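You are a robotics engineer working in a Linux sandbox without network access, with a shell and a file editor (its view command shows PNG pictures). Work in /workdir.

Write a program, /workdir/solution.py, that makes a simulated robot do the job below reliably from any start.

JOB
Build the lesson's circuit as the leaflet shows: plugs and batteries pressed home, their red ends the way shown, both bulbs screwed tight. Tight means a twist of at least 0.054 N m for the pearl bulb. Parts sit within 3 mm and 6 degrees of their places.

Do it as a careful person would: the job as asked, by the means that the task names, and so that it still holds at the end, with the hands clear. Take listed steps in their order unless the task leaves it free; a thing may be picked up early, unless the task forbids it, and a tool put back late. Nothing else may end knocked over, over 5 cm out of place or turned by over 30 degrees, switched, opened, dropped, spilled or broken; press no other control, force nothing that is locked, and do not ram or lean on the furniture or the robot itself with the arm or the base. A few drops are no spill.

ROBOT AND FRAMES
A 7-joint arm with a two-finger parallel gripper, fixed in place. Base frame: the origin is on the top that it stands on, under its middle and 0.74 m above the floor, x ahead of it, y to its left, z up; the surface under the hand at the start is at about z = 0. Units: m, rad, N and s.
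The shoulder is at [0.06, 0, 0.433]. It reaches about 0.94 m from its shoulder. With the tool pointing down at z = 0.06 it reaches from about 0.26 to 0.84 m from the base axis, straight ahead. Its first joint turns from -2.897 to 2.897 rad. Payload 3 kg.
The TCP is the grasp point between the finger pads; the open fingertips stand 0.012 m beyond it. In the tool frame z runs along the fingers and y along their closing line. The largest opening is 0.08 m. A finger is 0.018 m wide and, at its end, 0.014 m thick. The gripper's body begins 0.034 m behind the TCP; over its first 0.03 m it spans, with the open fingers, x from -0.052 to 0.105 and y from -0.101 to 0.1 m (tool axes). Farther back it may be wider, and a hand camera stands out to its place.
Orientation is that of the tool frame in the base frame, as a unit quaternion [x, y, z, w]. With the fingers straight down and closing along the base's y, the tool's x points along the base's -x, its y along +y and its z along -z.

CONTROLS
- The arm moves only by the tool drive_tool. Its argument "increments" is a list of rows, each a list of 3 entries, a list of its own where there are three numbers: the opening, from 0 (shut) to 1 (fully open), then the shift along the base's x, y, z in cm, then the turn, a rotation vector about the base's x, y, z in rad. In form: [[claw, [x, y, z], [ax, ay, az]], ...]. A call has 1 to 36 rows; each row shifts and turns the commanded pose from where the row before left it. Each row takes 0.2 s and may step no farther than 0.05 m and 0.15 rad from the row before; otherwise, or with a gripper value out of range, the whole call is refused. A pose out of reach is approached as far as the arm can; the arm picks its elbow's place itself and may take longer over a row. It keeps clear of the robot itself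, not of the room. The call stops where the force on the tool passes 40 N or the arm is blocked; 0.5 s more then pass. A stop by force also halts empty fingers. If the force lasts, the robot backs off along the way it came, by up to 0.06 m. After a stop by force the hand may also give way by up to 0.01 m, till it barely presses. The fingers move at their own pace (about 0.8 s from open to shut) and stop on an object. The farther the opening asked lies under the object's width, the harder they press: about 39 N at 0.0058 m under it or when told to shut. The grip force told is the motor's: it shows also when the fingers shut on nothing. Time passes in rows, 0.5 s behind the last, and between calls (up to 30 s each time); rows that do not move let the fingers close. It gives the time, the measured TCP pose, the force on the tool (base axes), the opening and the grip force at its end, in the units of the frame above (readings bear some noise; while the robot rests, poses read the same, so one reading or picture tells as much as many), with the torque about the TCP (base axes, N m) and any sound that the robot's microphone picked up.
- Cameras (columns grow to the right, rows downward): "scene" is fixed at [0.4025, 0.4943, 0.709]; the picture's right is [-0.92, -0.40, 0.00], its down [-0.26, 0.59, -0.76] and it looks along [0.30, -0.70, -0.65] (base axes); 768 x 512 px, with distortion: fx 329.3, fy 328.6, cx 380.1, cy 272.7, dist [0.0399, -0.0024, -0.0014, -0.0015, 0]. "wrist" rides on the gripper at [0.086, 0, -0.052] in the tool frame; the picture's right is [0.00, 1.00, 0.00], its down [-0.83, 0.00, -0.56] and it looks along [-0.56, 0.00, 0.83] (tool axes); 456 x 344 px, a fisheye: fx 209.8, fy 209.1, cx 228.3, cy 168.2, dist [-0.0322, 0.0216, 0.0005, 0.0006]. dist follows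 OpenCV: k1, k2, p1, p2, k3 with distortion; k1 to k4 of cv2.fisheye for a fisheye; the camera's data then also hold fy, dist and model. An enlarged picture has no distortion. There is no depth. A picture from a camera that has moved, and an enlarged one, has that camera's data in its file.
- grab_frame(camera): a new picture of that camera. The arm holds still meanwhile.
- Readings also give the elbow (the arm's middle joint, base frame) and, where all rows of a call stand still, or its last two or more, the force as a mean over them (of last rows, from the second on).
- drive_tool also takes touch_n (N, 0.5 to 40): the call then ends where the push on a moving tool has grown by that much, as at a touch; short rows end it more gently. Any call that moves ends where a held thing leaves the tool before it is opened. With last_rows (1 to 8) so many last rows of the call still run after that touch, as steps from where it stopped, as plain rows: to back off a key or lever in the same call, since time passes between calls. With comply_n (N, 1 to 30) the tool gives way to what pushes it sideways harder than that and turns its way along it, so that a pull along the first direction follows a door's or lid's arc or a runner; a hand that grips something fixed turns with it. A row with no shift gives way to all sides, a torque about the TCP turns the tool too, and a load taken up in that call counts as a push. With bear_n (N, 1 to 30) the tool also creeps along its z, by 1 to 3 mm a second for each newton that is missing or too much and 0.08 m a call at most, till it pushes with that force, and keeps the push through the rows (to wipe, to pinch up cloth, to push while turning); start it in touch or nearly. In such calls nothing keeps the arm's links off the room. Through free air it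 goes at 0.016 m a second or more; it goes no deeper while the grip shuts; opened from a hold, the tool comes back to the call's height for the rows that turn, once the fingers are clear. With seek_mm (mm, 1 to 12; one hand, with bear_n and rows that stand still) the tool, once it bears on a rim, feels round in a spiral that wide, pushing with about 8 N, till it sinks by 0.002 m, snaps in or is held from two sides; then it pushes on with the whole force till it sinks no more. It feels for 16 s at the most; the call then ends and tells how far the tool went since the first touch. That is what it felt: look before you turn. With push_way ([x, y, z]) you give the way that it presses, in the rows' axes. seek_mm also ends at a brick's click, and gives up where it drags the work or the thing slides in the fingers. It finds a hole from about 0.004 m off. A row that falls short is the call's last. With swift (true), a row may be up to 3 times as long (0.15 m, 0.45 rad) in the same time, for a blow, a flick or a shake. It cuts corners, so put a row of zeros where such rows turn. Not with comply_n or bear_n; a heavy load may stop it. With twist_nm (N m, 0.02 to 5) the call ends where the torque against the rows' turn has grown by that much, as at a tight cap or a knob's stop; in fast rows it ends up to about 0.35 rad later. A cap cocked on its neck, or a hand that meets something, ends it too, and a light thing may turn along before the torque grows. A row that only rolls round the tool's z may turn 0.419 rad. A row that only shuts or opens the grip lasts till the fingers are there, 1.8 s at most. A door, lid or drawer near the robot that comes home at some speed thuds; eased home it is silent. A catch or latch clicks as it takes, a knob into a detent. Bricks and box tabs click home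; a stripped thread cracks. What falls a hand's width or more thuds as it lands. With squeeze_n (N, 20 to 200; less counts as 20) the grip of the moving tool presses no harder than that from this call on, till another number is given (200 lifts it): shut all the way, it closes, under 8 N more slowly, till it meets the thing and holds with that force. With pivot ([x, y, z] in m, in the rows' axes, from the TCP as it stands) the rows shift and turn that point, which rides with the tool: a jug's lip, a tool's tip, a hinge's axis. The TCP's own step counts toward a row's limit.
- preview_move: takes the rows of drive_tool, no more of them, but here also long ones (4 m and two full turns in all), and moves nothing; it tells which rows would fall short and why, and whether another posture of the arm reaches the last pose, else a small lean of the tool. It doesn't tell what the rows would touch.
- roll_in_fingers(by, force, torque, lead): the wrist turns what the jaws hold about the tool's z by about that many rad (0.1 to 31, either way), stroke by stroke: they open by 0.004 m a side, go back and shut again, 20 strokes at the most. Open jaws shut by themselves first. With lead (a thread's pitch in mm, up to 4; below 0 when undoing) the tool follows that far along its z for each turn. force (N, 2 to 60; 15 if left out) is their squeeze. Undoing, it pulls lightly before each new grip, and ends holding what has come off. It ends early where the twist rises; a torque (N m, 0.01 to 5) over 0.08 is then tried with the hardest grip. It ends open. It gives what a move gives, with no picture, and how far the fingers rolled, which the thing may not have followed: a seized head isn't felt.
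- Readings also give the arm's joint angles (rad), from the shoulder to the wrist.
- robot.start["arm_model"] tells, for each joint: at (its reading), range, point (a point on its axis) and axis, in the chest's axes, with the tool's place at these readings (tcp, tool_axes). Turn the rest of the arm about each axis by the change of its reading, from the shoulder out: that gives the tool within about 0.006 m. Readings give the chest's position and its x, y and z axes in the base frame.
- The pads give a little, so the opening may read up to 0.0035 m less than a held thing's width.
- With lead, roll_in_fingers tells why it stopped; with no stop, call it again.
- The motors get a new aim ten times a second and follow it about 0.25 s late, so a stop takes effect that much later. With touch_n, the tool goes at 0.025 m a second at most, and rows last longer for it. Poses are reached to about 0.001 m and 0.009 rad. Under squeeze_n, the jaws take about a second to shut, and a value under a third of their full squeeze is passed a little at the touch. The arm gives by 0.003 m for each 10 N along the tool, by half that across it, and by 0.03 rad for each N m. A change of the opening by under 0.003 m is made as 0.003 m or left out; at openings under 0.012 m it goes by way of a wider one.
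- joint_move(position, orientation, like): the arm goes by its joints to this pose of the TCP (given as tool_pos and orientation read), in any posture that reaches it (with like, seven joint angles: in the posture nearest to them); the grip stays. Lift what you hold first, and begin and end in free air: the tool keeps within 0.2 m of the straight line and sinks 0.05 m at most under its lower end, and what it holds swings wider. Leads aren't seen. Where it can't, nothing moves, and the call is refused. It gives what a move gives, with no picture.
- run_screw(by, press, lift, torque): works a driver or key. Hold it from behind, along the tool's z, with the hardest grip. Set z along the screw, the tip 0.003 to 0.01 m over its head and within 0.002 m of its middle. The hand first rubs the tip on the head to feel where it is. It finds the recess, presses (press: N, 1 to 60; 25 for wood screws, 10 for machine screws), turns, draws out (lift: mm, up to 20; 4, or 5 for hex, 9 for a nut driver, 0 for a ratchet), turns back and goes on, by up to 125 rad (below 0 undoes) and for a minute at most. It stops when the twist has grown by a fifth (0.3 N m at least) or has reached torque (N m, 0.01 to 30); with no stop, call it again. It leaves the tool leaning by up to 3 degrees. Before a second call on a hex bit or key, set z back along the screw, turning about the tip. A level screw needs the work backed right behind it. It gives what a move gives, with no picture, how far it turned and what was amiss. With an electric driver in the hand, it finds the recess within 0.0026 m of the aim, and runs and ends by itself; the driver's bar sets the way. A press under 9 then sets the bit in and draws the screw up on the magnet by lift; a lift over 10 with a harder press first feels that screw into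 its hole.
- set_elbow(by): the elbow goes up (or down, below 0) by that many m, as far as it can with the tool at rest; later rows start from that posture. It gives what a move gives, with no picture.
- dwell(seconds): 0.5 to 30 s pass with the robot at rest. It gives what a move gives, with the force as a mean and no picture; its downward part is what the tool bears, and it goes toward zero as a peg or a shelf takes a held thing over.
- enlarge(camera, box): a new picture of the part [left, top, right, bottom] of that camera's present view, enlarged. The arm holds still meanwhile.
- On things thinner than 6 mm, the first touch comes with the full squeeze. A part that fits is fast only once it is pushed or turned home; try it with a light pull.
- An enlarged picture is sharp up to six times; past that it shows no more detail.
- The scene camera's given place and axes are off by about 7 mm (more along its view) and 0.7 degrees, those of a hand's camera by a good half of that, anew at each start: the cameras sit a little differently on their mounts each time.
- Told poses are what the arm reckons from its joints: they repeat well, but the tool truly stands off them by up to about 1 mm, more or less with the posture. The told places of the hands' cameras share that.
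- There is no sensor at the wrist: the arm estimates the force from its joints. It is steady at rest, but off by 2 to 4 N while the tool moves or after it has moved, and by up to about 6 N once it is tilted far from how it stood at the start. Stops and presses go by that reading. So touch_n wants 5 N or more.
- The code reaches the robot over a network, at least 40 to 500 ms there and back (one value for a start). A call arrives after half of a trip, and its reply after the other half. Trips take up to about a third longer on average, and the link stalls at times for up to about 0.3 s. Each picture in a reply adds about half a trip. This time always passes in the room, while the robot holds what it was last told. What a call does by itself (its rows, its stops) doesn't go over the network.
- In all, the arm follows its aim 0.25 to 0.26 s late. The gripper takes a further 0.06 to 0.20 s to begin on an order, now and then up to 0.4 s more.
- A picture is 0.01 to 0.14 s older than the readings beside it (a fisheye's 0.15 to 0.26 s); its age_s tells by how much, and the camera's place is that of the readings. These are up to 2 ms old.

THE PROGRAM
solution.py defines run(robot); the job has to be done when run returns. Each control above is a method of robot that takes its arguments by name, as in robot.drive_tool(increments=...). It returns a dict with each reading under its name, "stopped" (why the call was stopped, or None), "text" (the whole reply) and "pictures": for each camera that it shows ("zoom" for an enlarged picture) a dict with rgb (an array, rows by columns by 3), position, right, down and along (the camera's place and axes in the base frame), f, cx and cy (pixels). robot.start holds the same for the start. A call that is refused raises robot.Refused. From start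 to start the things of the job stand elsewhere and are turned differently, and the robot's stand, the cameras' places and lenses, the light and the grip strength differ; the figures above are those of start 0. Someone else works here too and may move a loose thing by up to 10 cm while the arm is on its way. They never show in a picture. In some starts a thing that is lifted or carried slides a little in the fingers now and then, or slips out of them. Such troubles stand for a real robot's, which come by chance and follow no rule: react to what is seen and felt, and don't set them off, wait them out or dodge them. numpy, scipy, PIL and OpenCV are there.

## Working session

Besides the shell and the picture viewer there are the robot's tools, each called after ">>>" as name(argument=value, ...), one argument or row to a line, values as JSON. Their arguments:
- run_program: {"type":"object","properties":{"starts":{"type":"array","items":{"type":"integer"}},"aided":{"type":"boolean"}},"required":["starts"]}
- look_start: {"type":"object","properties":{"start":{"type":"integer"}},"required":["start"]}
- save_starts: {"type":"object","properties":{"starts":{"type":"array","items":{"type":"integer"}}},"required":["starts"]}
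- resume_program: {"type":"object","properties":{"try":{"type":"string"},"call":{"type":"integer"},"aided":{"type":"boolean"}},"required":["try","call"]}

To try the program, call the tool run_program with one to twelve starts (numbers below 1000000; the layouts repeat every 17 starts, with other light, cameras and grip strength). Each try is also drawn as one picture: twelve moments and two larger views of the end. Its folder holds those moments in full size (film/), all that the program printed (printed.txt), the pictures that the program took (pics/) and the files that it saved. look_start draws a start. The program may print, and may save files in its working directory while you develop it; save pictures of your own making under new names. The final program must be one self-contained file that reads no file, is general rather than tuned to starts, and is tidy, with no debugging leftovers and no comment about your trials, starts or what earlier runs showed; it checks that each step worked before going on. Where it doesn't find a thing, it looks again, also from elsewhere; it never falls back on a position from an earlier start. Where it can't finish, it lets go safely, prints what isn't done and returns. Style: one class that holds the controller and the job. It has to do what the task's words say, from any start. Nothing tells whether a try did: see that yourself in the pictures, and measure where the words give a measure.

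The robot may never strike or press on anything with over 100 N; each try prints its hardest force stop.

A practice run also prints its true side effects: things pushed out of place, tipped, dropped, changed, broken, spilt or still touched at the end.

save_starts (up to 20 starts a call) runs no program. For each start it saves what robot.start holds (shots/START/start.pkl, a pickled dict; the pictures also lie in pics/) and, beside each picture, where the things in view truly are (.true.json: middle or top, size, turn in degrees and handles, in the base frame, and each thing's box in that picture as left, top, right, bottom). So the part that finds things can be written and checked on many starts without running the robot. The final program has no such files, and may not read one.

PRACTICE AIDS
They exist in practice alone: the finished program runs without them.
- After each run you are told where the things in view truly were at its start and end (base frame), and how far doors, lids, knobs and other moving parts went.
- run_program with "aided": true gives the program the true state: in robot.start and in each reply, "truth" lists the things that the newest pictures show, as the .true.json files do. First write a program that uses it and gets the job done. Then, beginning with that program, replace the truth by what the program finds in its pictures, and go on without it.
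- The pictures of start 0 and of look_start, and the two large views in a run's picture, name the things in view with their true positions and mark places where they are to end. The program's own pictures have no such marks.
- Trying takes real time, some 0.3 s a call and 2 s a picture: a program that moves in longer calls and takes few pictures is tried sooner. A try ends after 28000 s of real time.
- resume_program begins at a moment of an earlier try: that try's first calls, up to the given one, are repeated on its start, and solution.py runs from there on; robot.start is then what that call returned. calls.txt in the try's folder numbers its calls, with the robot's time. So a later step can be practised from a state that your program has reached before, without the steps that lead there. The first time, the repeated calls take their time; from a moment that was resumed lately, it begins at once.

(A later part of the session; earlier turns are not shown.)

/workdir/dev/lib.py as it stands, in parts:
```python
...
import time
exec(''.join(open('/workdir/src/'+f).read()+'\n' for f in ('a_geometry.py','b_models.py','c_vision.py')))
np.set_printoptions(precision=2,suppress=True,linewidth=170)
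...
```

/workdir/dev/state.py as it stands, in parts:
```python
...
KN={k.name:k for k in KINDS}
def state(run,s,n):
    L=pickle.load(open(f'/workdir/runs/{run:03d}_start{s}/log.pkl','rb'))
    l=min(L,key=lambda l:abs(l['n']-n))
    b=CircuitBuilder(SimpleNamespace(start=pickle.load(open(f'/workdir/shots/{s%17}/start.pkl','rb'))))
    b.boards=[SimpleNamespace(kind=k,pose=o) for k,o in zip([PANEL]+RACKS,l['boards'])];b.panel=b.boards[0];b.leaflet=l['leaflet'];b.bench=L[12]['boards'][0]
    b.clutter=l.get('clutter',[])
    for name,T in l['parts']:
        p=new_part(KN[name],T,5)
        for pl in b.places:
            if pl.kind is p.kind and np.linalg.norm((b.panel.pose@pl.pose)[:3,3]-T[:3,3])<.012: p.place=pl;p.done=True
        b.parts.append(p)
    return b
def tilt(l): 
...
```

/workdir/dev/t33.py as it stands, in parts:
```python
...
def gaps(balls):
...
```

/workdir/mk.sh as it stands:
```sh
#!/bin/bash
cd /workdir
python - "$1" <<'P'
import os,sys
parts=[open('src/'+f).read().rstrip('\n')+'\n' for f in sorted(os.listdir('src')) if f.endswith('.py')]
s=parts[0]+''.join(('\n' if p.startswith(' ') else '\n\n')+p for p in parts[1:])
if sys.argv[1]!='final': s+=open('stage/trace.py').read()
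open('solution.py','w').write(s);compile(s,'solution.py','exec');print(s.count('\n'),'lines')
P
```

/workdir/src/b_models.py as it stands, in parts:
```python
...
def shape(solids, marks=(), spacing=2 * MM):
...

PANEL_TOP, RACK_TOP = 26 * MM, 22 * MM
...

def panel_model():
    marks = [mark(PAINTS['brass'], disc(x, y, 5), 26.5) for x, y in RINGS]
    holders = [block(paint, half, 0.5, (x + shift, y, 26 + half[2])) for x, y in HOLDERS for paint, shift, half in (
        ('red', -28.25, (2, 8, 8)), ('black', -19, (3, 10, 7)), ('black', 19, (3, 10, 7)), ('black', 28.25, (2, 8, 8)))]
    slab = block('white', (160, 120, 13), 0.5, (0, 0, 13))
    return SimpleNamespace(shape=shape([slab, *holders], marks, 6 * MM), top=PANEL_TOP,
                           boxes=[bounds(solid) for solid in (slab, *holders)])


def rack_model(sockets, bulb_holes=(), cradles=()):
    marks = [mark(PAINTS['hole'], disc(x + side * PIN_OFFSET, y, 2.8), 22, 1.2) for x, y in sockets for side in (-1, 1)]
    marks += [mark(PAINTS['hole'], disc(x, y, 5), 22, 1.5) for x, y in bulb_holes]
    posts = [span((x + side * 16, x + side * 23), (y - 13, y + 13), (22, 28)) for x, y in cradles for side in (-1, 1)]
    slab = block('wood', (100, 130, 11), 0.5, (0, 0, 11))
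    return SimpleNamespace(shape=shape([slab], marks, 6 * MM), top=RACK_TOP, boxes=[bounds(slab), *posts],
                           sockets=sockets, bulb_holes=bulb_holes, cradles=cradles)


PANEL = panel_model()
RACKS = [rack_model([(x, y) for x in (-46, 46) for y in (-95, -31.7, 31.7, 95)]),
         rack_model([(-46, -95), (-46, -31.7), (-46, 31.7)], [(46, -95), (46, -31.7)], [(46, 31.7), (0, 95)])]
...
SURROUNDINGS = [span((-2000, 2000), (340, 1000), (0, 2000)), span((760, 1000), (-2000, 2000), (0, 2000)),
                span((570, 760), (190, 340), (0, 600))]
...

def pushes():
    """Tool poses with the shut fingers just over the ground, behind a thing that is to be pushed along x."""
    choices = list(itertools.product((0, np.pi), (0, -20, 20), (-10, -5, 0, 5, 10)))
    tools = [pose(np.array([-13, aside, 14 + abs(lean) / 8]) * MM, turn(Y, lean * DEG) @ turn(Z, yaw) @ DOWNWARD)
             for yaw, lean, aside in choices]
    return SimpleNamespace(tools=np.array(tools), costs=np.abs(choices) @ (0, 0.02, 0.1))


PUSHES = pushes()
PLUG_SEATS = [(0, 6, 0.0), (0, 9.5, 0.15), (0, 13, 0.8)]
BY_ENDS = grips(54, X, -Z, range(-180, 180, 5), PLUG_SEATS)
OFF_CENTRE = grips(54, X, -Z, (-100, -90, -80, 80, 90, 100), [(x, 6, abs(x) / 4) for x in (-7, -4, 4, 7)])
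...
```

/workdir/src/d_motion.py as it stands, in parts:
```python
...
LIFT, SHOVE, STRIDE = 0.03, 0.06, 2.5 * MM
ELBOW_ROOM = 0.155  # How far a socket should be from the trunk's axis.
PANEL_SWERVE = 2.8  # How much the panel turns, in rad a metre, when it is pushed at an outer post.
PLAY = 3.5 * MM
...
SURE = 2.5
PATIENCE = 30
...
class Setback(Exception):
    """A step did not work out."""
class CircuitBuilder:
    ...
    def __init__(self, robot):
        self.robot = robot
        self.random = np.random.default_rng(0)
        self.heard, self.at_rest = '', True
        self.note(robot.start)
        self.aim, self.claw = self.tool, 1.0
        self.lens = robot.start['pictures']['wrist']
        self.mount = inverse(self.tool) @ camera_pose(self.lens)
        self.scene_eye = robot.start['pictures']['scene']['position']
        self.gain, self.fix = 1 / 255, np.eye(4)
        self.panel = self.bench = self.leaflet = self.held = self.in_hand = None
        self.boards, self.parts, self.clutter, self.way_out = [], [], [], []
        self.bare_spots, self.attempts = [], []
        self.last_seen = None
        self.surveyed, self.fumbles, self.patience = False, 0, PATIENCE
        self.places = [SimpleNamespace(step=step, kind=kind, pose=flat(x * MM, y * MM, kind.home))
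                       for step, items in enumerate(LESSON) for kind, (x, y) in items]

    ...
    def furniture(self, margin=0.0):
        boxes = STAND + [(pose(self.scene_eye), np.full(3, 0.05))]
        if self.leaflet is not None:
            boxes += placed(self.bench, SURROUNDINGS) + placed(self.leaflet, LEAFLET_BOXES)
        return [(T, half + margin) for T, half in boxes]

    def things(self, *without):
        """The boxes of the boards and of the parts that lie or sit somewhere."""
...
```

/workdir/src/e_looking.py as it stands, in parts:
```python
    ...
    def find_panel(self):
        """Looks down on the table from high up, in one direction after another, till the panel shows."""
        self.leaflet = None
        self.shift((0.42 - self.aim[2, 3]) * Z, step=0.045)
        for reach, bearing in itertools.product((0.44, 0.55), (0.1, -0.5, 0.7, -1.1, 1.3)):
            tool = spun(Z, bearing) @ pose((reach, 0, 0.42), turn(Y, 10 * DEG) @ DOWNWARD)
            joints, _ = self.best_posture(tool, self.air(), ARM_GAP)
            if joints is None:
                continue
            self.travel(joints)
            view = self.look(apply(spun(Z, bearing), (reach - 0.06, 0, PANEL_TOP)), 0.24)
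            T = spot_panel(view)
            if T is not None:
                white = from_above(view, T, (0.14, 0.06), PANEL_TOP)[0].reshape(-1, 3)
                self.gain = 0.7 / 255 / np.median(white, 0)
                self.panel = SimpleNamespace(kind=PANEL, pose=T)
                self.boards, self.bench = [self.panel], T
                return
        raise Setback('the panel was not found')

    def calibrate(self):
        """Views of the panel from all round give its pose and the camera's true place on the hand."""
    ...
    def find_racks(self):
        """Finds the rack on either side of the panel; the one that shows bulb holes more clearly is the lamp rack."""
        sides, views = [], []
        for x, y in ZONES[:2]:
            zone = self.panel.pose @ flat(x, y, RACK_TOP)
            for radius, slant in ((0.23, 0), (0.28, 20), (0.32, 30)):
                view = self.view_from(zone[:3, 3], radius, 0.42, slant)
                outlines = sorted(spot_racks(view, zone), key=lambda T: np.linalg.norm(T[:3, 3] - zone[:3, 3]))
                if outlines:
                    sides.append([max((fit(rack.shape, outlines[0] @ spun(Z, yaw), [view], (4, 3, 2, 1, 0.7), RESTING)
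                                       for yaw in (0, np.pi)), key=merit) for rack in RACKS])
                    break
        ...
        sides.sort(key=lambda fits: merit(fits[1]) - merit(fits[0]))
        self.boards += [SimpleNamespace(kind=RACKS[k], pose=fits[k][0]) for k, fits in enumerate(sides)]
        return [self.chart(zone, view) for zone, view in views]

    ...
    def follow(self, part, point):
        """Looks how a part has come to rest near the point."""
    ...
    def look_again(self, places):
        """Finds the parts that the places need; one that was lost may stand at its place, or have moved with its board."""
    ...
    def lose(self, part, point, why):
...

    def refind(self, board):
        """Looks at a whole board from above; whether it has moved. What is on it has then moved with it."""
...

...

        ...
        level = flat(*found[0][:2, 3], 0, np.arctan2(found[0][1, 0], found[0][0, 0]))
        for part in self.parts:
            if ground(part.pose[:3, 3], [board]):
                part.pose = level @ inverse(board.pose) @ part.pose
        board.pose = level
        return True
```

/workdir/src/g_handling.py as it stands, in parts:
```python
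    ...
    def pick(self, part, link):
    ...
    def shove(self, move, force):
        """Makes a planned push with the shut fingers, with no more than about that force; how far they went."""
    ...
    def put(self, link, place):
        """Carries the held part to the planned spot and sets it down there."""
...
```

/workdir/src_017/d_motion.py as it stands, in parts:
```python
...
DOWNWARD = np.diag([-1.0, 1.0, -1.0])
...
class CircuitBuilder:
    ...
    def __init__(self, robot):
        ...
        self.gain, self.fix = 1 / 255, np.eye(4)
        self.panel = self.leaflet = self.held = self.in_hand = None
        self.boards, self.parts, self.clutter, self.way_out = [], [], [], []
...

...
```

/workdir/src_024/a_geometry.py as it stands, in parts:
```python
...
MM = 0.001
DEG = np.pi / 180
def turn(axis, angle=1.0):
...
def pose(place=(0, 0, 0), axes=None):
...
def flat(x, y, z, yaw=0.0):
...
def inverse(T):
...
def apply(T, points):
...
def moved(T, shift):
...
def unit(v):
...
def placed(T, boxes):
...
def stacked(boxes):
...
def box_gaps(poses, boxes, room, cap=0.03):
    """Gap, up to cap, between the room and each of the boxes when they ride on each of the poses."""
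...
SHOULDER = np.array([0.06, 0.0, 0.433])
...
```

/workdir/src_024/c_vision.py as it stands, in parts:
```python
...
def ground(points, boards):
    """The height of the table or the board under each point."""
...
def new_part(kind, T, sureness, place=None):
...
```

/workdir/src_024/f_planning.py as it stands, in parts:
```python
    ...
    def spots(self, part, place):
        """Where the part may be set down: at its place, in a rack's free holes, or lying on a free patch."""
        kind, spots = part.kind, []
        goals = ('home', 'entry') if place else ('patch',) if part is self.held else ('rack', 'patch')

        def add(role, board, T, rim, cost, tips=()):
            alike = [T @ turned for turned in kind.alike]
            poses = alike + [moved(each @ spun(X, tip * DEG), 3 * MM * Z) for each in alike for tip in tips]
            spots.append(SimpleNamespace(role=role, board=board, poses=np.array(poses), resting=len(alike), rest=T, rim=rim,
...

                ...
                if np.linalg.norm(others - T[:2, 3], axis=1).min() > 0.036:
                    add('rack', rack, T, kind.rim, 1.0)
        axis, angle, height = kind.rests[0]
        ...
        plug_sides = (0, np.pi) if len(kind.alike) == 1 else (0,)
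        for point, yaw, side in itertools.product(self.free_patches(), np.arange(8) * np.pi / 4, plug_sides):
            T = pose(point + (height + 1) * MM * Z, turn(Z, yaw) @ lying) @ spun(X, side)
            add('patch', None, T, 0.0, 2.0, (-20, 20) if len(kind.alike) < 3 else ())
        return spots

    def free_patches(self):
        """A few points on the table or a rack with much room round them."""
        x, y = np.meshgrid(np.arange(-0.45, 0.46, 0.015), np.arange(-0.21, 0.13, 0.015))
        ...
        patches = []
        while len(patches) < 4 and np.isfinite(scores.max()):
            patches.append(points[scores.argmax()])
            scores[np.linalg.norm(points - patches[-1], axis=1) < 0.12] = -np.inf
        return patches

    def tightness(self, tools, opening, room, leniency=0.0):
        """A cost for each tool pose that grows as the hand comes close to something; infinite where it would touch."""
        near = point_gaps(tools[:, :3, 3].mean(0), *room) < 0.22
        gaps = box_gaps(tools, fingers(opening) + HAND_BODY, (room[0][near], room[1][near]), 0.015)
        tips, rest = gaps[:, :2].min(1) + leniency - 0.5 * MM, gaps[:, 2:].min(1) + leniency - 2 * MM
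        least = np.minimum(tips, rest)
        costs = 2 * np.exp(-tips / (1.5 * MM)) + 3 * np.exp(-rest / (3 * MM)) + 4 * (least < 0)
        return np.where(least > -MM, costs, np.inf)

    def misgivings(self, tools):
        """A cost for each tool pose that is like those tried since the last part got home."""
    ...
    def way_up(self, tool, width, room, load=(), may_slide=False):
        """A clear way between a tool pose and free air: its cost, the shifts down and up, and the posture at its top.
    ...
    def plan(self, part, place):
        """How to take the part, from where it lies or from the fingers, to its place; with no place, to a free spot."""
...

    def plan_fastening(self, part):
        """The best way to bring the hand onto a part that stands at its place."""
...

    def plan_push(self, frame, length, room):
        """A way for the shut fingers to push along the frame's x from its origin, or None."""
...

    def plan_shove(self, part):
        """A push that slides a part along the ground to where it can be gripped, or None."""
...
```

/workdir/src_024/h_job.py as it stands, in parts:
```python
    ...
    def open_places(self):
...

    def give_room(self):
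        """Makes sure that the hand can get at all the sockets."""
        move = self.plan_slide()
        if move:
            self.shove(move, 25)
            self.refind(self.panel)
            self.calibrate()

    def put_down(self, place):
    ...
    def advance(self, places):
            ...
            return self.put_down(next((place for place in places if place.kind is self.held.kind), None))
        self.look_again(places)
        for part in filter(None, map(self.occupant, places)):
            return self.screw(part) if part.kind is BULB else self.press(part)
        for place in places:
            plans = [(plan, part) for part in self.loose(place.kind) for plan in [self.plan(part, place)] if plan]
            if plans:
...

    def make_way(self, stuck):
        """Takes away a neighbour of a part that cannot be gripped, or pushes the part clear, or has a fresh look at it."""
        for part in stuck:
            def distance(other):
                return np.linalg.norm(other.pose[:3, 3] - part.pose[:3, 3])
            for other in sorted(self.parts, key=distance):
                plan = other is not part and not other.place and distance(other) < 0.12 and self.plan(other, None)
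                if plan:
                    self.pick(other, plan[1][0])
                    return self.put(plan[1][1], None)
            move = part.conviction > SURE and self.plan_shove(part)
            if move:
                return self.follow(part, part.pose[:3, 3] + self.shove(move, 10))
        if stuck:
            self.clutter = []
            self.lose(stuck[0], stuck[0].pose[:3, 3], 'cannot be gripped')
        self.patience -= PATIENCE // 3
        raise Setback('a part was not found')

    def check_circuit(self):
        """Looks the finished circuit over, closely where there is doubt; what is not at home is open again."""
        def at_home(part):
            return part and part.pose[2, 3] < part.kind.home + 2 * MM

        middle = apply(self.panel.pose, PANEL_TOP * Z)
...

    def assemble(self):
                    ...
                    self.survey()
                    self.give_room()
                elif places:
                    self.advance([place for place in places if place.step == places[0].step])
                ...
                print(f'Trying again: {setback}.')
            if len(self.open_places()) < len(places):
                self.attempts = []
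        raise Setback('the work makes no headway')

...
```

```bash
cd /workdir/runs; grep -A7 "PICK bulb w2" 0[12]*/trace.txt | grep "PICK\|PUT\|left the\|slipped\|not caught" | cut -c1-150; echo; grep -h "PICK bulb w1" 017*/trace.txt 024*/trace.txt | wc -l;  grep -h "PICK" 017*/trace.txt 024*/trace.txt | wc -l; grep -B6 "left the tool" 0[12]*/trace.txt | grep "PICK\|PUT\|left the" | cut -c1-150
```

```text
017_start0/trace.txt:[788 1322s] PICK bulb w28 ^0 at [  65.9 -369.    14.3] arm 0.3 
017_start0/trace.txt-[799 1356s] PUT patch ^0 at [422.1 254.   15.8] arm 0.4
017_start11/trace.txt:[822 1467s] PICK bulb w28 v5 at [ 264.8 -204.7   14.5] arm 1.2 
017_start11/trace.txt-[833 1501s] PUT patch v0 at [224.8 446.4  38.3] arm 0.2
017_start3/trace.txt:[1557 2568s] PICK bulb w28 ^3 at [466.8 -52.2  14.7] arm 0.6 
017_start3/trace.txt-[1568 2615s] PUT patch v0 at [306.8 539.4  38.3] arm 0.1
017_start3/trace.txt:[1615 2807s] PICK bulb w25 ^0 at [ 184.2 -206.2   14.4] arm 1.5 
017_start3/trace.txt-[1626 2841s] PUT patch ^0 at [238.5 442.7  35.6] arm 0.2
017_start5/trace.txt:[797 1379s] PICK bulb w27 v0 at [ -21.3 -418.3   14.3] arm 0.1 
017_start5/trace.txt-[808 1412s] PUT patch v0 at [609.3  20.6  38.1] arm 0.1
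017_start6/trace.txt:[853 1236s] PICK bulb w28 v2 at [ 298.3 -112.    14.7] arm 0.9 
017_start6/trace.txt-[863 1270s] PUT patch v1 at [ 58.1 494.   16.5] arm 0.2
017_start7/trace.txt:[1115 1771s] PICK bulb w28 v1 at [ 348.3 -226.6   14.6] arm 0.4 
017_start7/trace.txt-[1127 1817s] PUT patch ^0 at [221.3 448.4  38.1] arm 0.1
017_start7/trace.txt:[1174 2003s] PICK bulb w28 ^2 at [ 185.3 -217.    14.4] arm 1.2 
017_start7/trace.txt-[1185 2035s] PUT patch ^2 at [222.3 444.2  37.9] arm 0.3
017_start7/trace.txt-[1198 2072s] PICK bulb w17 ^38 at [227.3 448.8  39.6] arm 0.0 
017_start8/trace.txt:[738 1141s] PICK bulb w28 ^0 at [ 158.8 -317.1   14.3] arm 0.7 
017_start8/trace.txt-[749 1187s] PUT patch ^0 at [541.5 232.7  38.2] arm 0.1
017_start8/trace.txt:[798 1378s] PICK bulb w27 ^1 at [ 210.5 -380.    14.5] arm 0.1 
017_start8/trace.txt-[810 1415s] PUT patch v0 at [537.4 234.7  38. ] arm 0.3
017_start8/trace.txt-[813 1440s]       joint_move z 194.1 F [-0.4  0.5 -1.2] gap 5.3 the held thing left the tool; the commanded pose is now the   
017_start8/trace.txt-Trying again: a move was stopped: the held thing left the tool; the commanded pose is now the measured one.
017_start8/trace.txt-[813 1440s] PUT patch v0 at [420.8 280.7  16. ] arm 0.2
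017_start8/trace.txt:[827 1483s] PICK bulb w26 v8 at [552.1 -87.7  14.1] arm 0.2 
017_start8/trace.txt-[839 1530s] PUT patch v12 at [536.3 239.5  38.6] arm 0.2
024_start10/trace.txt:[858 1682s] PICK bulb w27 v2 at [ 139.2 -300.4   14.4] arm 0.7 
024_start10/trace.txt-[869 1730s] PUT patch ^0 at [ 187.5 -250.3   37.9] arm 0.8
024_start10/trace.txt:[915 1943s] PICK bulb w28 ^1 at [ 309.1 -303.6   14.6] arm 0.2 
024_start10/trace.txt-[927 1983s] PUT patch ^2 at [ 183.2 -248.2   38. ] arm 0.8
024_start14/trace.txt:[766 1286s] PICK bulb w28 ^2 at [  17.2 -331.3   14.5] arm 0.6 
024_start14/trace.txt-[776 1320s] PUT patch v2 at [671.5  82.3  38.4] arm 0.1
024_start14/trace.txt:[825 1514s] PICK bulb w21 ^2 at [  13.1 -311.5   14.3] arm 1.0 
024_start14/trace.txt-[836 1550s] PUT patch ^0 at [679.   81.7  37.8] arm 0.1
024_start15/trace.txt:[745 1232s] PICK bulb w27 ^0 at [   6.5 -295.    14.4] arm 0.8 
024_start15/trace.txt-[756 1277s] PUT patch ^0 at [422.4 260.1  17.1] arm 0.1
024_start15/trace.txt:[802 1468s] PICK bulb w25 v0 at [  78.5 -369.7   14.4] arm 0.3 
024_start15/trace.txt-[813 1505s] PUT patch ^0 at [423.1 266.   15.2] arm 0.1
024_start2/trace.txt:[852 1442s] PICK bulb w28 ^12 at [ 235.2 -157.5   14.4] arm 1.9 
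024_start2/trace.txt-[863 1490s] PUT patch ^2 at [164.7 602.1  38.5] arm 0.3
024_start2/trace.txt:[912 1698s] PICK bulb w26 v0 at [ 308.1 -154.2   14.1] arm 0.8 
024_start2/trace.txt-[922 1736s] PUT patch v0 at [164.1 607.2  37.3] arm 0.3
024_start2/trace.txt-[925 1765s]       joint_move z 335.5 F [0.5 2.  0.9] gap 13.9 the held thing left the tool; the commanded pose is now the measure
024_start2/trace.txt-Trying again: a move was stopped: the held thing left the tool; the commanded pose is now the measured one.
024_start2/trace.txt-[925 1765s] PUT patch v0 at [175.7 483.4  37.3] arm 0.4
024_start6/trace.txt:[731 1106s] PICK bulb w28 ^3 at [ 298.3 -110.9   14.3] arm 1.0 
024_start6/trace.txt-[741 1143s] PUT patch v1 at [ 52.2 504.1  16.9] arm 0.2
024_start6/trace.txt:[806 1360s] PICK bulb w28 ^2 at [ 272.7 -107.8   14.2] arm 1.2 
024_start6/trace.txt-[819 1406s] PUT patch v0 at [ 54.4 494.9  15.8] arm 0.3
024_start8/trace.txt:[707 1174s] PICK bulb w28 ^0 at [ 159.  -317.3   14.5] arm 0.7 
024_start8/trace.txt-[719 1220s] PUT patch v0 at [419.  277.7  15.9] arm 0.1
024_start8/trace.txt:[768 1413s] PICK bulb w27 ^0 at [ 210.7 -380.    14.4] arm 0.2 
024_start8/trace.txt-[780 1451s] PUT patch ^0 at [414.3 275.8  16. ] arm 0.4
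024_start9/trace.txt:[787 1554s] PICK bulb w28 ^1 at [ 391.2 -168.1   14.4] arm 0.3 
024_start9/trace.txt-[798 1603s] PUT patch v0 at [230.4 595.8  37.9] arm 0.2
024_start9/trace.txt:[851 1824s] PICK bulb w28 ^0 at [ 273.8 -162.9   14.4] arm 1.0 
024_start9/trace.txt-[862 1865s] PUT patch ^0 at [ 82.3 378.8  16.2] arm 0.4

40
537
017_start11/trace.txt-[567 952s] PICK resistor w54 ^50 at [211.1 448.5  41.2] arm 0.3 
017_start11/trace.txt:[575 972s]       drive_tool z 118.1 F [-1.5 -2.3 -1.4] gap 16.2 stopped in row 6: the held thing left the tool; the commande  
017_start5/trace.txt-[861 1592s] PICK battery w14 ^0 at [ 156.7 -426.6   37.4] arm 0.1 
017_start5/trace.txt:[869 1604s]       drive_tool z 83.4 F [ 1.   1.5 -1.7] gap 0.0 stopped in row 5: the held thing left the tool; the commande  
017_start5/trace.txt-[980 1800s] PICK battery w14 ^1 at [ 156.4 -426.1   37.5] arm 0.1 
017_start5/trace.txt:[988 1812s]       drive_tool z 114.6 F [ 2.8  0.1 -0.8] gap 0.0 stopped in row 6: the held thing left the tool; the commande  
017_start6/trace.txt-[393 602s] PICK link w54 ^0 at [183.2 728.8  16.9] arm 0.2 
017_start6/trace.txt-[404 625s] PUT patch v0 at [234.1 538.1  39.6] arm 0.1
017_start6/trace.txt:[405 631s]       joint_move z 131.5 F [-0.1  0.3 -2. ] gap 0.0 the held thing left the tool; the commanded pose is now the   
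017_start8/trace.txt-[798 1378s] PICK bulb w27 ^1 at [ 210.5 -380.    14.5] arm 0.1 
017_start8/trace.txt-[810 1415s] PUT patch v0 at [537.4 234.7  38. ] arm 0.3
017_start8/trace.txt:[813 1440s]       joint_move z 194.1 F [-0.4  0.5 -1.2] gap 5.3 the held thing left the tool; the commanded pose is now the   
017_start8/trace.txt:Trying again: a move was stopped: the held thing left the tool; the commanded pose is now the measured one.
024_start16/trace.txt-[618 1246s] PICK resistor w54 v35 at [224.6 537.4  40.4] arm 0.6 
024_start16/trace.txt:[626 1268s]       drive_tool z 110.5 F [-2.4 -2.7  1.2] gap 0.0 stopped in row 6: the held thing left the tool; the commanded po
024_start2/trace.txt-[276 508s] PUT home v0 at [322.7 345.3  46.3] arm 0.0
024_start2/trace.txt:[283 517s]       drive_tool z 68.0 F [-0.8  1.1  0.8] gap 0.0 stopped in row 1: the held thing left the tool; the commanded pose 
024_start2/trace.txt-[912 1698s] PICK bulb w26 v0 at [ 308.1 -154.2   14.1] arm 0.8 
024_start2/trace.txt-[922 1736s] PUT patch v0 at [164.1 607.2  37.3] arm 0.3
024_start2/trace.txt:[925 1765s]       joint_move z 335.5 F [0.5 2.  0.9] gap 13.9 the held thing left the tool; the commanded pose is now the measure
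024_start2/trace.txt:Trying again: a move was stopped: the held thing left the tool; the commanded pose is now the measured one.
```

```bash
cd /workdir/dev; cat > mc.py <<'E'
from state import *
import state as st
from multiprocessing import Pool
CASES=[(2,900),(6,500),(8,700),(9,750),(10,600),(12,850),(13,500),(14,760),(15,740),(16,800)]
def sample(b,kind,zone,rng):
    room=b.room(); P=b.panel.pose
    for _ in range(20000):
        if zone=='back': xy=rng.uniform(-150,150),rng.uniform(120,200)
        elif zone=='side': xy=rng.choice([-1,1])*rng.uniform(160,205),rng.uniform(-110,100)
        elif zone=='panel': xy=rng.uniform(-150,150),rng.uniform(-110,110)
        else: xy=rng.uniform(-450,450),rng.uniform(-220,150)
        p=apply(P,np.r_[xy,0]*MM); g=float(ground(p,b.boards))
        if zone in('back','side') and g>0: continue
        if zone=='back' and apply(inverse(b.leaflet),p)[1]>0: continue
        rest=kind.rests[0] if len(kind.rests)<4 else kind.rests[rng.choice([0,0,1,1,3])]
        if len(kind.rests)==4 and rest is kind.rests[3] and len(kind.shape.solids)>3: continue
        R=turn(Z,rng.uniform(0,2*np.pi))@Rotation.align_vectors([turn(Y,rest[1]*DEG)@Z],[rest[0]])[0].as_matrix()
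        T=pose((*p[:2],g+rest[2]*MM),R)
        frames,halves=stacked(b.furniture()+b.things()+b.clutter)
        if box_gaps([moved(T,2*MM*Z)],kind.boxes,(frames,halves)).min()>0.3*MM: return T
def job(a):
    (s,n),name,zone,seed=a
    b=state(24,s,n); kind=KN[name]; rng=np.random.default_rng(seed)
    T=sample(b,kind,zone,rng)
    if T is None: return a,'nofit',0,None
    part=new_part(kind,T,5); b.parts.append(part); t=time.time()
    r=SOLVE(b,part)
    return a,r,time.time()-t,T
def SOLVE(b,part):
    if b.plan(part,None): return 'grip'
    if b.plan_shove(part): return 'shove'
    return 'stuck'
def main(zones=('back','side','panel','any'),reps=1):
    jobs=[(c,name,zone,1000*k+100*i+j) for k in range(reps) for i,c in enumerate(CASES) for j,(name,zone) in enumerate(itertools.product(('link','bulb','battery'),zones))]
    with Pool(2) as p: R=p.map(job,jobs,1)
    from collections import Counter
    for zone in zones:
        for name in ('link','bulb','battery'):
            rs=[r for r in R if r[0][1]==name and r[0][2]==zone]
            print(zone,name,dict(Counter(r[1] for r in rs)),'time max %.0f'%max(r[2] for r in rs))
    return R
if __name__=='__main__':
    R=main(reps=2); pickle.dump(R,open('mc.pkl','wb'))
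E
OMP_NUM_THREADS=1 timeout 570 python mc.py
```

```text
(no output)
```

```bash
cd /workdir/dev; cat > t53.py <<'E'
from mc import *
for a in [((2,900),'link','back',1),((2,900),'bulb','back',2),((6,500),'bulb','side',3),((6,500),'link','panel',4),((6,500),'link','side',5)]:
    t=time.time(); r=job(a); print(a,r[1],'%.1f %.1f'%(r[2],time.time()-t),flush=True)
E
OMP_NUM_THREADS=1 timeout 400 python t53.py
```

```text
((2, 900), 'link', 'back', 1) nofit 0.0 3.2
((2, 900), 'bulb', 'back', 2) stuck 1.7 1.8
((6, 500), 'bulb', 'side', 3) grip 19.9 19.9
((6, 500), 'link', 'panel', 4) grip 2.8 2.8
((6, 500), 'link', 'side', 5) grip 2.7 2.7
```

```bash
cd /workdir/dev; (OMP_NUM_THREADS=1 nohup python mc.py > mc_base.txt 2>&1 &) ; sleep 5; echo started
```

```text
started
```

```bash
cd /workdir; python - <<'E'
def sub(f,a,b,n=1):
    s=open('src/'+f).read(); assert s.count(a)==n,(f,a,s.count(a)); open('src/'+f,'w').write(s.replace(a,b))
def cut(f,a,b,new):
    s=open('src/'+f).read(); i=s.index(a); j=s.index(b,i) if b else len(s); open('src/'+f,'w').write(s[:i]+new+s[j:])
sub('b_models.py',"""def panel_model():
""",'''def walls(slab):
    """Frames on a board's walls at which the fingertips may push it, along their x."""
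    x, y, top = slab.points.max(0)
    return [flat(0, 0, top - 9 * MM, k * np.pi / 2) @ flat(-depth, aside * MM, 0)
            for k, depth in enumerate((x, y, x, y)) for aside in range(-60, 61, 20)]


def panel_model():
''')
sub('b_models.py',"""marks, 6 * MM), top=PANEL_TOP,
""","""marks, 6 * MM), top=PANEL_TOP, walls=walls(slab),
""")
sub('b_models.py',"""                           sockets=sockets, bulb_holes""","""                           walls=walls(slab), sockets=sockets, bulb_holes""")
cut('b_models.py','def pushes():','PUSHES = pushes()','''def pushes():
    """Tool poses with the shut fingers just over the ground, behind a thing that is to be pushed along x."""
    tools, costs = [], []
    for k, lean, aside, room in itertools.product(range(4), (0, -20, 20), (-10, -5, 0, 5, 10), (4, 1.5)):
        place = (-(9, 14.5)[k % 2] - room, aside, 14 + abs(lean) / (8, 4)[k % 2])
        tools.append(pose(np.multiply(place, MM), turn(Y, lean * DEG) @ turn(Z, k * np.pi / 2) @ DOWNWARD))
        costs.append(0.3 * (k % 2) + 0.02 * abs(lean) + 0.1 * abs(aside) + 1 / room)
    return SimpleNamespace(tools=np.array(tools), costs=np.array(costs))


''')
sub('d_motion.py',"PANEL_SWERVE = 2.8  # How much the panel turns, in rad a metre, when it is pushed at an outer post.",
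"SWERVE = 53  # How far a pushed board turns, in rad, by the length of the push times its distance from the middle.\nSTRAY = 0.042  # How far a board may be slid from where it stood.")
sub('d_motion.py',"self.panel = self.bench = self.leaflet","self.panel = self.leaflet")
sub('d_motion.py',"placed(self.bench, SURROUNDINGS)","placed(self.panel.origin, SURROUNDINGS)")
sub('d_motion.py',"self.surveyed, self.fumbles, self.patience = False, 0, PATIENCE","self.surveyed, self.fumbles, self.boldness, self.patience = False, 0, 0.0, PATIENCE")
sub('e_looking.py',"""                self.panel = SimpleNamespace(kind=PANEL, pose=T)
                self.boards, self.bench = [self.panel], T
""","""                self.panel = SimpleNamespace(kind=PANEL, pose=T, origin=T)
                self.boards = [self.panel]
""")
sub('e_looking.py',"SimpleNamespace(kind=RACKS[k], pose=fits[k][0])","SimpleNamespace(kind=RACKS[k], pose=fits[k][0], origin=fits[k][0])")
sub('e_looking.py',"""        for part in self.parts:
            if ground(part.pose[:3, 3], [board]):
                part.pose = level @ inverse(board.pose) @ part.pose
""","""        for part in self.riders(board):
            part.pose = level @ inverse(board.pose) @ part.pose
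""")
sub('e_looking.py',"""    def refind(self, board):""","""    def riders(self, board):
        return [part for part in self.parts if part is not self.held and ground(part.pose[:3, 3], [board])]

    def refind(self, board):""")
# patches
sub('f_planning.py',"""            poses = alike + [""","""            cost += 0 if role in ('home', 'entry') else 3 * np.linalg.norm(T[:3, 3] - here)
            poses = alike + [""")
sub('f_planning.py',"""        kind, spots = part.kind, []
""","""        kind, here, spots = part.kind, (self.tool if part is self.held else part.pose)[:3, 3], []
""")
sub('f_planning.py',"add('rack', rack, T, kind.rim, 1.0)","add('rack', rack, T, kind.rim, 0.6)")
sub('f_planning.py',"add('patch', None, T, 0.0, 2.0,","add('patch', None, T, 0.0, 1.6,")
sub('f_planning.py',"itertools.product(self.free_patches(), np.arange(8) * np.pi / 4, plug_sides)","itertools.product(self.free_patches(here), np.arange(8) * np.pi / 4, plug_sides)")
sub('f_planning.py','''    def free_patches(self):
        """A few points on the table or a rack with much room round them."""''','''    def free_patches(self, near):
        """A few points on the table or a rack with much room round them, the first ones near the given point."""''')
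sub('f_planning.py',"""        while len(patches) < 4 and np.isfinite(scores.max()):
            patches.append(points[scores.argmax()])
            scores[np.linalg.norm(points - patches[-1], axis=1) < 0.12] = -np.inf
""","""        for pull in (0.25, 0.25, 0.1, 0, 0, 0):
            if np.isfinite(scores.max()):
                patches.append(points[np.argmax(scores - pull * np.linalg.norm(points - near, axis=1))])
                scores[np.linalg.norm(points - patches[-1], axis=1) < 0.09] = -np.inf
""")
sub('h_job.py',"self.free_patches(), np","self.free_patches(self.tool[:3, 3]), np")
sub('f_planning.py',"""(room[0][near], room[1][near]), 0.015)
        tips, rest = gaps[:, :2].min(1) + leniency - 0.5 * MM, gaps[:, 2:].min(1) + leniency - 2 * MM
        least = np.minimum(tips, rest)
        costs = 2 * np.exp(-tips / (1.5 * MM)) + 3 * np.exp(-rest / (3 * MM)) + 4 * (least < 0)
        return np.where(least > -MM, costs, np.inf)""","""(room[0][near], room[1][near]), 0.015)
        tips, rest = gaps[:, :2].min(1) + leniency - 0.5 * MM, gaps[:, 2:].min(1) + leniency - 2 * MM
        least = np.minimum(tips, rest)
        costs = 2 * np.exp(-tips / (1.5 * MM)) + 3 * np.exp(-rest / (3 * MM)) + 4 * (least < 0)
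        return np.where(least > -MM - self.boldness, costs, np.inf)""")
cut('f_planning.py','    def plan_push(',None,'''    def plan_push(self, frame, length, pushed, riders=()):
        """A way for the shut fingers to push a thing, and what rides on it, along the frame's x from its origin; or None."""
        before, after = self.room(pushed), self.room(pushed, *riders)
        tools, push = frame @ PUSHES.tools, length * frame[:3, 0]
        costs = self.tightness(tools, 0, before)
        for share in np.linspace(0.2, 1, 5):
            free = np.isfinite(costs)
            if free.any():
                costs[free] = np.maximum(costs[free], self.tightness(pose(share * push) @ tools[free], 0, after))
        costs += PUSHES.costs + self.misgivings(tools)
        for k in np.argsort(costs)[:min(np.isfinite(costs).sum(), 6)]:
            down, up = self.way_up(tools[k], 0, before), self.way_up(moved(tools[k], push), 0, after)
            if np.isfinite(down.cost + up.cost):
                return SimpleNamespace(cost=costs[k], tool=tools[k], push=push, way=down, way_out=up, pushed=pushed)
        return None

    def plan_shove(self, part):
        """A push that slides a part along the ground to where it can be gripped, or None."""
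        room, start, moves = self.room(part), part.pose, []
        level = ground(start[:3, 3], self.boards)
        corners = np.vstack([solid.points for solid in part.kind.shape.solids]) @ start[:3, :3].T
        for heading in np.arange(0, 360, 5) * DEG:
            frame = flat(*start[:2, 3], level, heading)
            slid = [moved(start, length * frame[:3, 0] + 3 * MM * Z) for length in np.linspace(0.01, SHOVE, 6)]
            if box_gaps(slid, part.kind.boxes, room).min() > -MM and ground(slid[-1][:3, 3], self.boards) == level:
                moves.append(self.plan_push(frame @ pose((corners @ frame[:3, 0]).min() * X), SHOVE, part))
        for move in sorted(filter(None, moves), key=lambda move: move.cost):
            part.pose = moved(start, move.push)
            helps = self.plan(part, None)
            part.pose = start
            if helps:
                return move
        return None

    def plan_slide(self, board, handles, gain):
        """The push at one of a board's handles that gains the most, by what the gain says of the board's pose; or None."""
        riders, options = self.riders(board), []
        room = self.room(board, *riders)
        for handle, length in itertools.product(handles, np.arange(0.01, 0.05, 0.004)):
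            end = board.pose @ handle @ flat(length, 0, 0, SWERVE * length * inverse(handle)[1, 3]) @ inverse(handle)
            if (np.linalg.norm(end[:2, 3] - board.origin[:2, 3]) < STRAY and gain(end) > gain(board.pose) + 6 * MM
                    and box_gaps([moved(end, 6 * MM * Z)], board.kind.boxes[:1], room).min() > 2 * MM):
                options.append((gain(end) - 0.1 * length, board.pose @ handle, length + 4 * MM))
        options.sort(key=lambda option: -option[0])
        return next(filter(None, (self.plan_push(frame, length, board, riders) for _, frame, length in options)), None)

    def plan_elbow_room(self):
        """A push on a battery holder that slides the panel back, if an open place is too close to the trunk; or None."""
        def gain(T):
            return min(ELBOW_ROOM, *(np.hypot(*((T @ place.pose)[:3, 3] - SHOULDER)[:2]) for place in self.open_places()))

        return self.plan_slide(self.panel, [flat(x * MM, 77 * MM, PANEL_TOP, np.pi / 2) for x in (-53, 53)], gain)

    def plan_widening(self, part):
        """A push that slides a board away from a part that lies close beside it, or None."""
        for board in self.boards[::-1]:
            def gain(T, slab=board.kind.boxes[:1]):
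                return box_gaps([part.pose], part.kind.boxes, stacked(placed(T, slab)), 0.04).min()

            beside = gain(board.pose) < 0.02 and not ground(part.pose[:3, 3], [board])
            move = beside and self.plan_slide(board, board.kind.walls, gain)
            if move:
                return move
        return None
''')
sub('h_job.py','''        """Makes sure that the hand can get at all the sockets."""
        move = self.plan_slide()
        if move:
            self.shove(move, 25)
            self.refind(self.panel)
            self.calibrate()
''','''        """Makes sure that the hand can get at all the open places."""
        move = self.plan_elbow_room()
        if move:
            self.slide(move)

    def slide(self, move):
        """Makes a planned push on a board, and measures where that has left it."""
        self.shove(move, 22)
        self.refind(move.pushed)
''')
cut('h_job.py','    def make_way(','    def check_circuit','''    def make_way(self, stuck):
        """Frees a part that cannot be gripped: takes a neighbour away, or pushes it clear, or a board away from it.

        Failing that, it has a fresh look and lets the hand come closer to things.
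        """
        for part in stuck:
            for other in self.blockers(part):
                plan = self.plan(other, None)
                if plan:
                    self.pick(other, plan[1][0])
                    return self.put(plan[1][1], None)
            move = part.conviction > SURE and (self.plan_shove(part) or self.plan_widening(part))
            if move and move.pushed is part:
                return self.follow(part, part.pose[:3, 3] + self.shove(move, 8))
            if move:
                self.slide(move)
                return self.follow(part, part.pose[:3, 3])
        self.patience -= 2 if stuck else PATIENCE // 3
        if stuck:
            self.clutter, self.boldness = [], min(self.boldness + MM * (stuck[0].conviction > SURE), 3 * MM)
            self.lose(stuck[0], stuck[0].pose[:3, 3], 'cannot be gripped')
        raise Setback('a part was not found')

''')
sub('h_job.py',"""            if len(self.open_places()) < len(places):
                self.attempts = []
""","""            if len(self.open_places()) < len(places):
                self.attempts, self.boldness = [], 0.0
""")
sub('f_planning.py',"""    def plan_fastening(self, part):""",'''    def blockers(self, part):
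        """The loose parts round a part, the nearest first, if it could be taken without them."""
        def distance(other):
            return np.linalg.norm(other.pose[:3, 3] - part.pose[:3, 3])

        known = self.parts
        near = [other for other in sorted(known, key=distance)[1:] if not other.place and distance(other) < 0.15]
        self.parts = [other for other in known if all(other is not neighbour for neighbour in near)]
        helps = near and self.plan(part, None)
        self.parts = known
        return near if helps else []

    def plan_fastening(self, part):''')
E
cat dev/mc_base.txt
```

```text
(no output)
```

```bash
cd /workdir; python - <<'E'
def sub(f,a,b,n=1):
    s=open('src/'+f).read(); assert s.count(a)==n,(f,a,s.count(a)); open('src/'+f,'w').write(s.replace(a,b))
sub('h_job.py','''    def give_room(self):
        """Makes sure that the hand can get at all the open places."""
        move = self.plan_elbow_room()
        if move:
            self.slide(move)

''','')
sub('h_job.py','''        self.refind(move.pushed)
''','''        if self.refind(move.pushed) and move.pushed is self.panel:
            self.calibrate()
''')
sub('h_job.py','''        self.look_again(places)
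''','''        self.look_again(places)
        move = not self.attempts and self.plan_elbow_room()
        if move:
            return self.slide(move)
''')
sub('h_job.py','''                    self.give_room()
''','')
E
sed -i 's/b.boards=\[SimpleNamespace(kind=k,pose=o) for/b.boards=[SimpleNamespace(kind=k,pose=o,origin=o) for/' dev/state.py
cd dev; cat > t54.py <<'E'
from state import *
import glob
for s in range(17):
    run=17 if s not in (12,13,14,15,16,2,6,9,10) else 24
    b=state(run,s,215 if s==10 else 230)
    t=time.time(); m=b.plan_elbow_room()
    d=min(np.hypot(*((b.panel.pose@p.pose)[:3,3]-SHOULDER)[:2]) for p in b.places)
    print(s,'%.3f'%d,m and (tilt(m),m.tool[:3,3]*1000,m.push*1000),'%.1f'%(time.time()-t))
E
OMP_NUM_THREADS=1 python t54.py; cat mc_base.txt
```

```text
0 0.201 None 0.0
1 0.215 None 0.0
2 0.223 None 0.0
3 0.190 None 0.0
4 0.172 None 0.0
5 0.217 None 0.0
6 0.246 None 0.0
7 0.201 None 0.0
8 0.250 None 0.0
9 0.224 None 0.0
10 0.111 ('v0', array([322.81,  40.63,  39.98]), array([41.73, -4.71,  0.  ])) 0.1
11 0.210 None 0.0
12 0.213 None 0.0
13 0.233 None 0.0
14 0.194 None 0.0
15 0.203 None 0.0
16 0.280 None 0.0
```

```bash
cd /workdir/dev; cat > mc2.py <<'E'
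import mc
from mc import *
def SOLVE(b,part):
    story=''
    for _ in range(7):
        if b.plan(part,None): return story+'grip'
        if b.blockers(part): return story+'blockers'
        if b.plan_shove(part): return story+'shove'
        m=b.plan_widening(part)
        if m:
            bd=m.pushed; L=np.linalg.norm(m.push)-.004; u=unit(m.push)
            H=min((bd.pose@h for h in bd.kind.walls),key=lambda H:np.linalg.norm(H[:2,3]-m.tool[:2,3])-H[:3,0]@u)
            h=inverse(bd.pose)@H; end=H@flat(L,0,0,SWERVE*L*inverse(h)[1,3])@inverse(h)
            for p in b.riders(bd): p.pose=end@inverse(bd.pose)@p.pose
            bd.pose=end; story+=('P' if bd is b.panel else 'R')+'%.0f '%(L*1000)
        elif b.boldness<2.5*MM: b.boldness+=MM; story+='b'
        else: break
    return story+' stuck'
mc.SOLVE=SOLVE
if __name__=='__main__':
    R=main(zones=sys.argv[2:] or ('back','side','panel','any'),reps=int(sys.argv[1])); pickle.dump(R,open('mc2.pkl','wb'))
E
sleep 540; cat mc_base.txt
```

```text
(no output)
```

```bash
cd /workdir/dev; cat mc_base.txt; ps aux | grep "mc" | head; ls -la mc2.py; cd ..; ./mk.sh
```

```text
back link {'nofit': 6, 'grip': 10, 'stuck': 4} time max 3
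back bulb {'stuck': 13, 'grip': 7} time max 22
back battery {'stuck': 18, 'grip': 2} time max 1
side link {'grip': 11, 'stuck': 9} time max 7
side bulb {'grip': 16, 'stuck': 4} time max 23
side battery {'stuck': 17, 'grip': 3} time max 1
panel link {'grip': 17, 'stuck': 2, 'shove': 1} time max 4
panel bulb {'grip': 20} time max 23
panel battery {'grip': 17, 'stuck': 3} time max 2
any link {'grip': 12, 'stuck': 7, 'shove': 1} time max 5
any bulb {'grip': 15, 'stuck': 5} time max 23
any battery {'grip': 15, 'stuck': 5} time max 1
agent     7703  0.0  0.0   4320  2620 ?        S    00:14   0:00 grep mc
-rw-r--r-- 1 agent agent 975 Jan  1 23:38 mc2.py
2063 lines
```

```bash
cd /workdir/dev; (OMP_NUM_THREADS=1 nohup python mc2.py 2 > mc_new.txt 2>&1 &) ; sleep 20; cat mc_new.txt
```

```text
(no output)
```

>>> run_program(
  starts=[2,27,30],
  aided=true,
)

```text
start 2: the program ran to its end; ended at 1882 s after 981 calls; force stops 2, the hardest at 54 N; side effects: none; picture: runs/025_start2/film.png
truly, at the start (base frame, m): circuit panel middle [0.293, 0.258, 0.021], turned -91.0 degrees; push switch plug middle [0.3, 0.494, 0.029], turned -90.0 degrees; fuse plug middle [0.236, 0.586, 0.025], turned -90.0 degrees; link plug middle [0.193, 0.69, 0.011], turned -22.0 degrees; white lamp plug middle [0.148, -0.164, 0.011], turned 147.0 degrees; yellow lamp plug middle [0.173, 0.006, 0.03], turned -90.0 degrees; resistor plug middle [0.074, 0.577, 0.011], turned -55.0 degrees; diode plug middle [0.236, 0.494, 0.03], turned -90.0 degrees; link plug middle [0.294, 0.68, 0.011], turned -52.0 degrees; resistor plug middle [0.379, 0.68, 0.011], turned 24.0 degrees; buzzer plug middle [0.236, 0.006, 0.028], turned -90.0 degrees; link plug middle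 [0.363, 0.586, 0.025], turned -90.0 degrees; pearl bulb middle [0.235, -0.155, 0.007], turned -80.0 degrees; pearl bulb middle [0.309, -0.151, 0.007], turned 91.0 degrees; battery middle [0.3, -0.086, 0.029], turned -90.0 degrees; battery middle [0.363, -0.04, 0.029], turned -90.0 degrees
truly, at the end (base frame, m): circuit panel middle [0.293, 0.258, 0.021], turned -91.0 degrees; push switch plug middle [0.382, 0.364, 0.034], turned -91.0 degrees; fuse plug middle [0.379, 0.149, 0.029], turned -91.0 degrees; link plug middle [0.263, 0.171, 0.029], turned -91.0 degrees; white lamp plug middle [0.322, 0.257, 0.034], turned 89.0 degrees; yellow lamp plug middle [0.321, 0.169, 0.035], turned 89.0 degrees; resistor plug middle [0.266, 0.347, 0.029], turned 89.0 degrees; diode plug middle [0.264, 0.259, 0.034], turned -91.0 degrees; link plug middle [0.205, 0.171, 0.03], turned -91.0 degrees; resistor plug middle [0.208, 0.348, 0.029], turned 89.0 degrees; buzzer plug middle [0.206, 0.26, 0.033], turned -91.0 degrees; link plug middle [0.324, 0.346, 0.029], turned -91.0 degrees; pearl bulb middle [0.322, 0.257, 0.062], turned 103.0 degrees; pearl bulb middle [0.321, 0.169, 0.062], turned 111.0 degrees; battery middle [0.38, 0.222, 0.038], turned -91.0 degrees; battery middle [0.381, 0.29, 0.038], turned -92.0 degrees
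END calls 981 pics 171 clock 1882 cpu 430 open 0

start 27: the program ran to its end; ended at 2032 s after 1037 calls; force stops 1, the hardest at 44 N; side effects: none; picture: runs/025_start27/film.png
truly, at the start (base frame, m): circuit panel middle [0.264, 0.101, 0.021], turned -96.0 degrees; push switch plug middle [0.3, 0.344, 0.029], turned -90.0 degrees; fuse plug middle [0.229, 0.534, 0.011], turned -85.0 degrees; link plug middle [0.153, 0.533, 0.011], turned 3.0 degrees; white lamp plug middle [0.3, -0.144, 0.03], turned -90.0 degrees; yellow lamp plug middle [0.173, -0.144, 0.03], turned -90.0 degrees; resistor plug middle [0.173, 0.436, 0.025], turned -90.0 degrees; diode plug middle [0.236, 0.344, 0.03], turned -90.0 degrees; link plug middle [0.294, 0.53, 0.011], turned 178.0 degrees; resistor plug middle [0.363, 0.344, 0.025], turned -90.0 degrees; buzzer plug middle [0.236, -0.144, 0.028], turned -90.0 degrees; link plug middle [0.387, 0.533, 0.011], turned -21.0 degrees; pearl bulb middle [0.138, -0.3, 0.007], turned 30.0 degrees; pearl bulb middle [0.308, -0.299, 0.007], turned 95.0 degrees; battery middle [0.3, -0.236, 0.029], turned -90.0 degrees; battery middle [0.363, -0.19, 0.029], turned -90.0 degrees
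truly, at the end (base frame, m): circuit panel middle [0.296, 0.094, 0.021], turned -91.0 degrees; push switch plug middle [0.385, 0.2, 0.034], turned -91.0 degrees; fuse plug middle [0.38, -0.016, 0.029], turned 89.0 degrees; link plug middle [0.207, 0.009, 0.029], turned -91.0 degrees; white lamp plug middle [0.325, 0.094, 0.034], turned -91.0 degrees; yellow lamp plug middle [0.323, 0.006, 0.034], turned -91.0 degrees; resistor plug middle [0.269, 0.183, 0.029], turned -91.0 degrees; diode plug middle [0.267, 0.095, 0.034], turned -91.0 degrees; link plug middle [0.265, 0.007, 0.029], turned 89.0 degrees; resistor plug middle [0.211, 0.184, 0.029], turned 89.0 degrees; buzzer plug middle [0.209, 0.096, 0.032], turned -91.0 degrees; link plug middle [0.327, 0.182, 0.029], turned 89.0 degrees; pearl bulb middle [0.325, 0.094, 0.062], turned 39.0 degrees; pearl bulb middle [0.323, 0.006, 0.062], turned 90.0 degrees; battery middle [0.383, 0.126, 0.038], turned -92.0 degrees; battery middle [0.382, 0.059, 0.038], turned -91.0 degrees
Trying again: the link did not let the fingers past.
END calls 1037 pics 183 clock 2032 cpu 425 open 0

start 30: the program ran to its end; ended at 1946 s after 906 calls; force stops 0; side effects: none; picture: runs/025_start30/film.png
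truly, at the start (base frame, m): circuit panel middle [0.344, 0.21, 0.021], turned -89.0 degrees; push switch plug middle [0.35, 0.444, 0.029], turned -90.0 degrees; fuse plug middle [0.292, 0.62, 0.011], turned -178.0 degrees; link plug middle [0.223, 0.444, 0.025], turned -90.0 degrees; white lamp plug middle [0.303, -0.227, 0.011], turned -101.0 degrees; yellow lamp plug middle [0.223, -0.04, 0.03], turned -88.0 degrees; resistor plug middle [0.199, 0.628, 0.011], turned -22.0 degrees; diode plug middle [0.286, 0.444, 0.03], turned -90.0 degrees; link plug middle [0.459, 0.63, 0.011], turned -137.0 degrees; resistor plug middle [0.432, 0.429, 0.025], turned -165.0 degrees; buzzer plug middle [0.286, -0.037, 0.028], turned -88.0 degrees; link plug middle [0.413, 0.536, 0.025], turned -90.0 degrees; pearl bulb middle [0.193, -0.225, 0.007], turned -149.0 degrees; pearl bulb middle [0.365, -0.252, 0.007], turned -147.0 degrees; battery middle [0.353, -0.127, 0.029], turned -88.0 degrees; battery middle [0.415, -0.078, 0.029], turned -88.0 degrees
truly, at the end (base frame, m): circuit panel middle [0.344, 0.21, 0.021], turned -88.0 degrees; push switch plug middle [0.428, 0.32, 0.033], turned -88.0 degrees; fuse plug middle [0.434, 0.104, 0.029], turned 92.0 degrees; link plug middle [0.371, 0.299, 0.029], turned -88.0 degrees; white lamp plug middle [0.373, 0.211, 0.034], turned 92.0 degrees; yellow lamp plug middle [0.376, 0.123, 0.034], turned -88.0 degrees; resistor plug middle [0.255, 0.296, 0.029], turned 92.0 degrees; diode plug middle [0.315, 0.209, 0.034], turned -88.0 degrees; link plug middle [0.26, 0.12, 0.029], turned -88.0 degrees; resistor plug middle [0.313, 0.297, 0.029], turned 92.0 degrees; buzzer plug middle [0.257, 0.208, 0.032], turned -88.0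 degrees; link plug middle [0.318, 0.121, 0.029], turned -88.0 degrees; pearl bulb middle [0.376, 0.123, 0.062], turned 110.0 degrees; pearl bulb middle [0.373, 0.21, 0.062], turned 46.0 degrees; battery middle [0.43, 0.246, 0.038], turned -89.0 degrees; battery middle [0.432, 0.178, 0.038], turned -89.0 degrees
Trying again: the white lamp slipped out of the fingers.
END calls 906 pics 160 clock 1945 cpu 330 open 0
```

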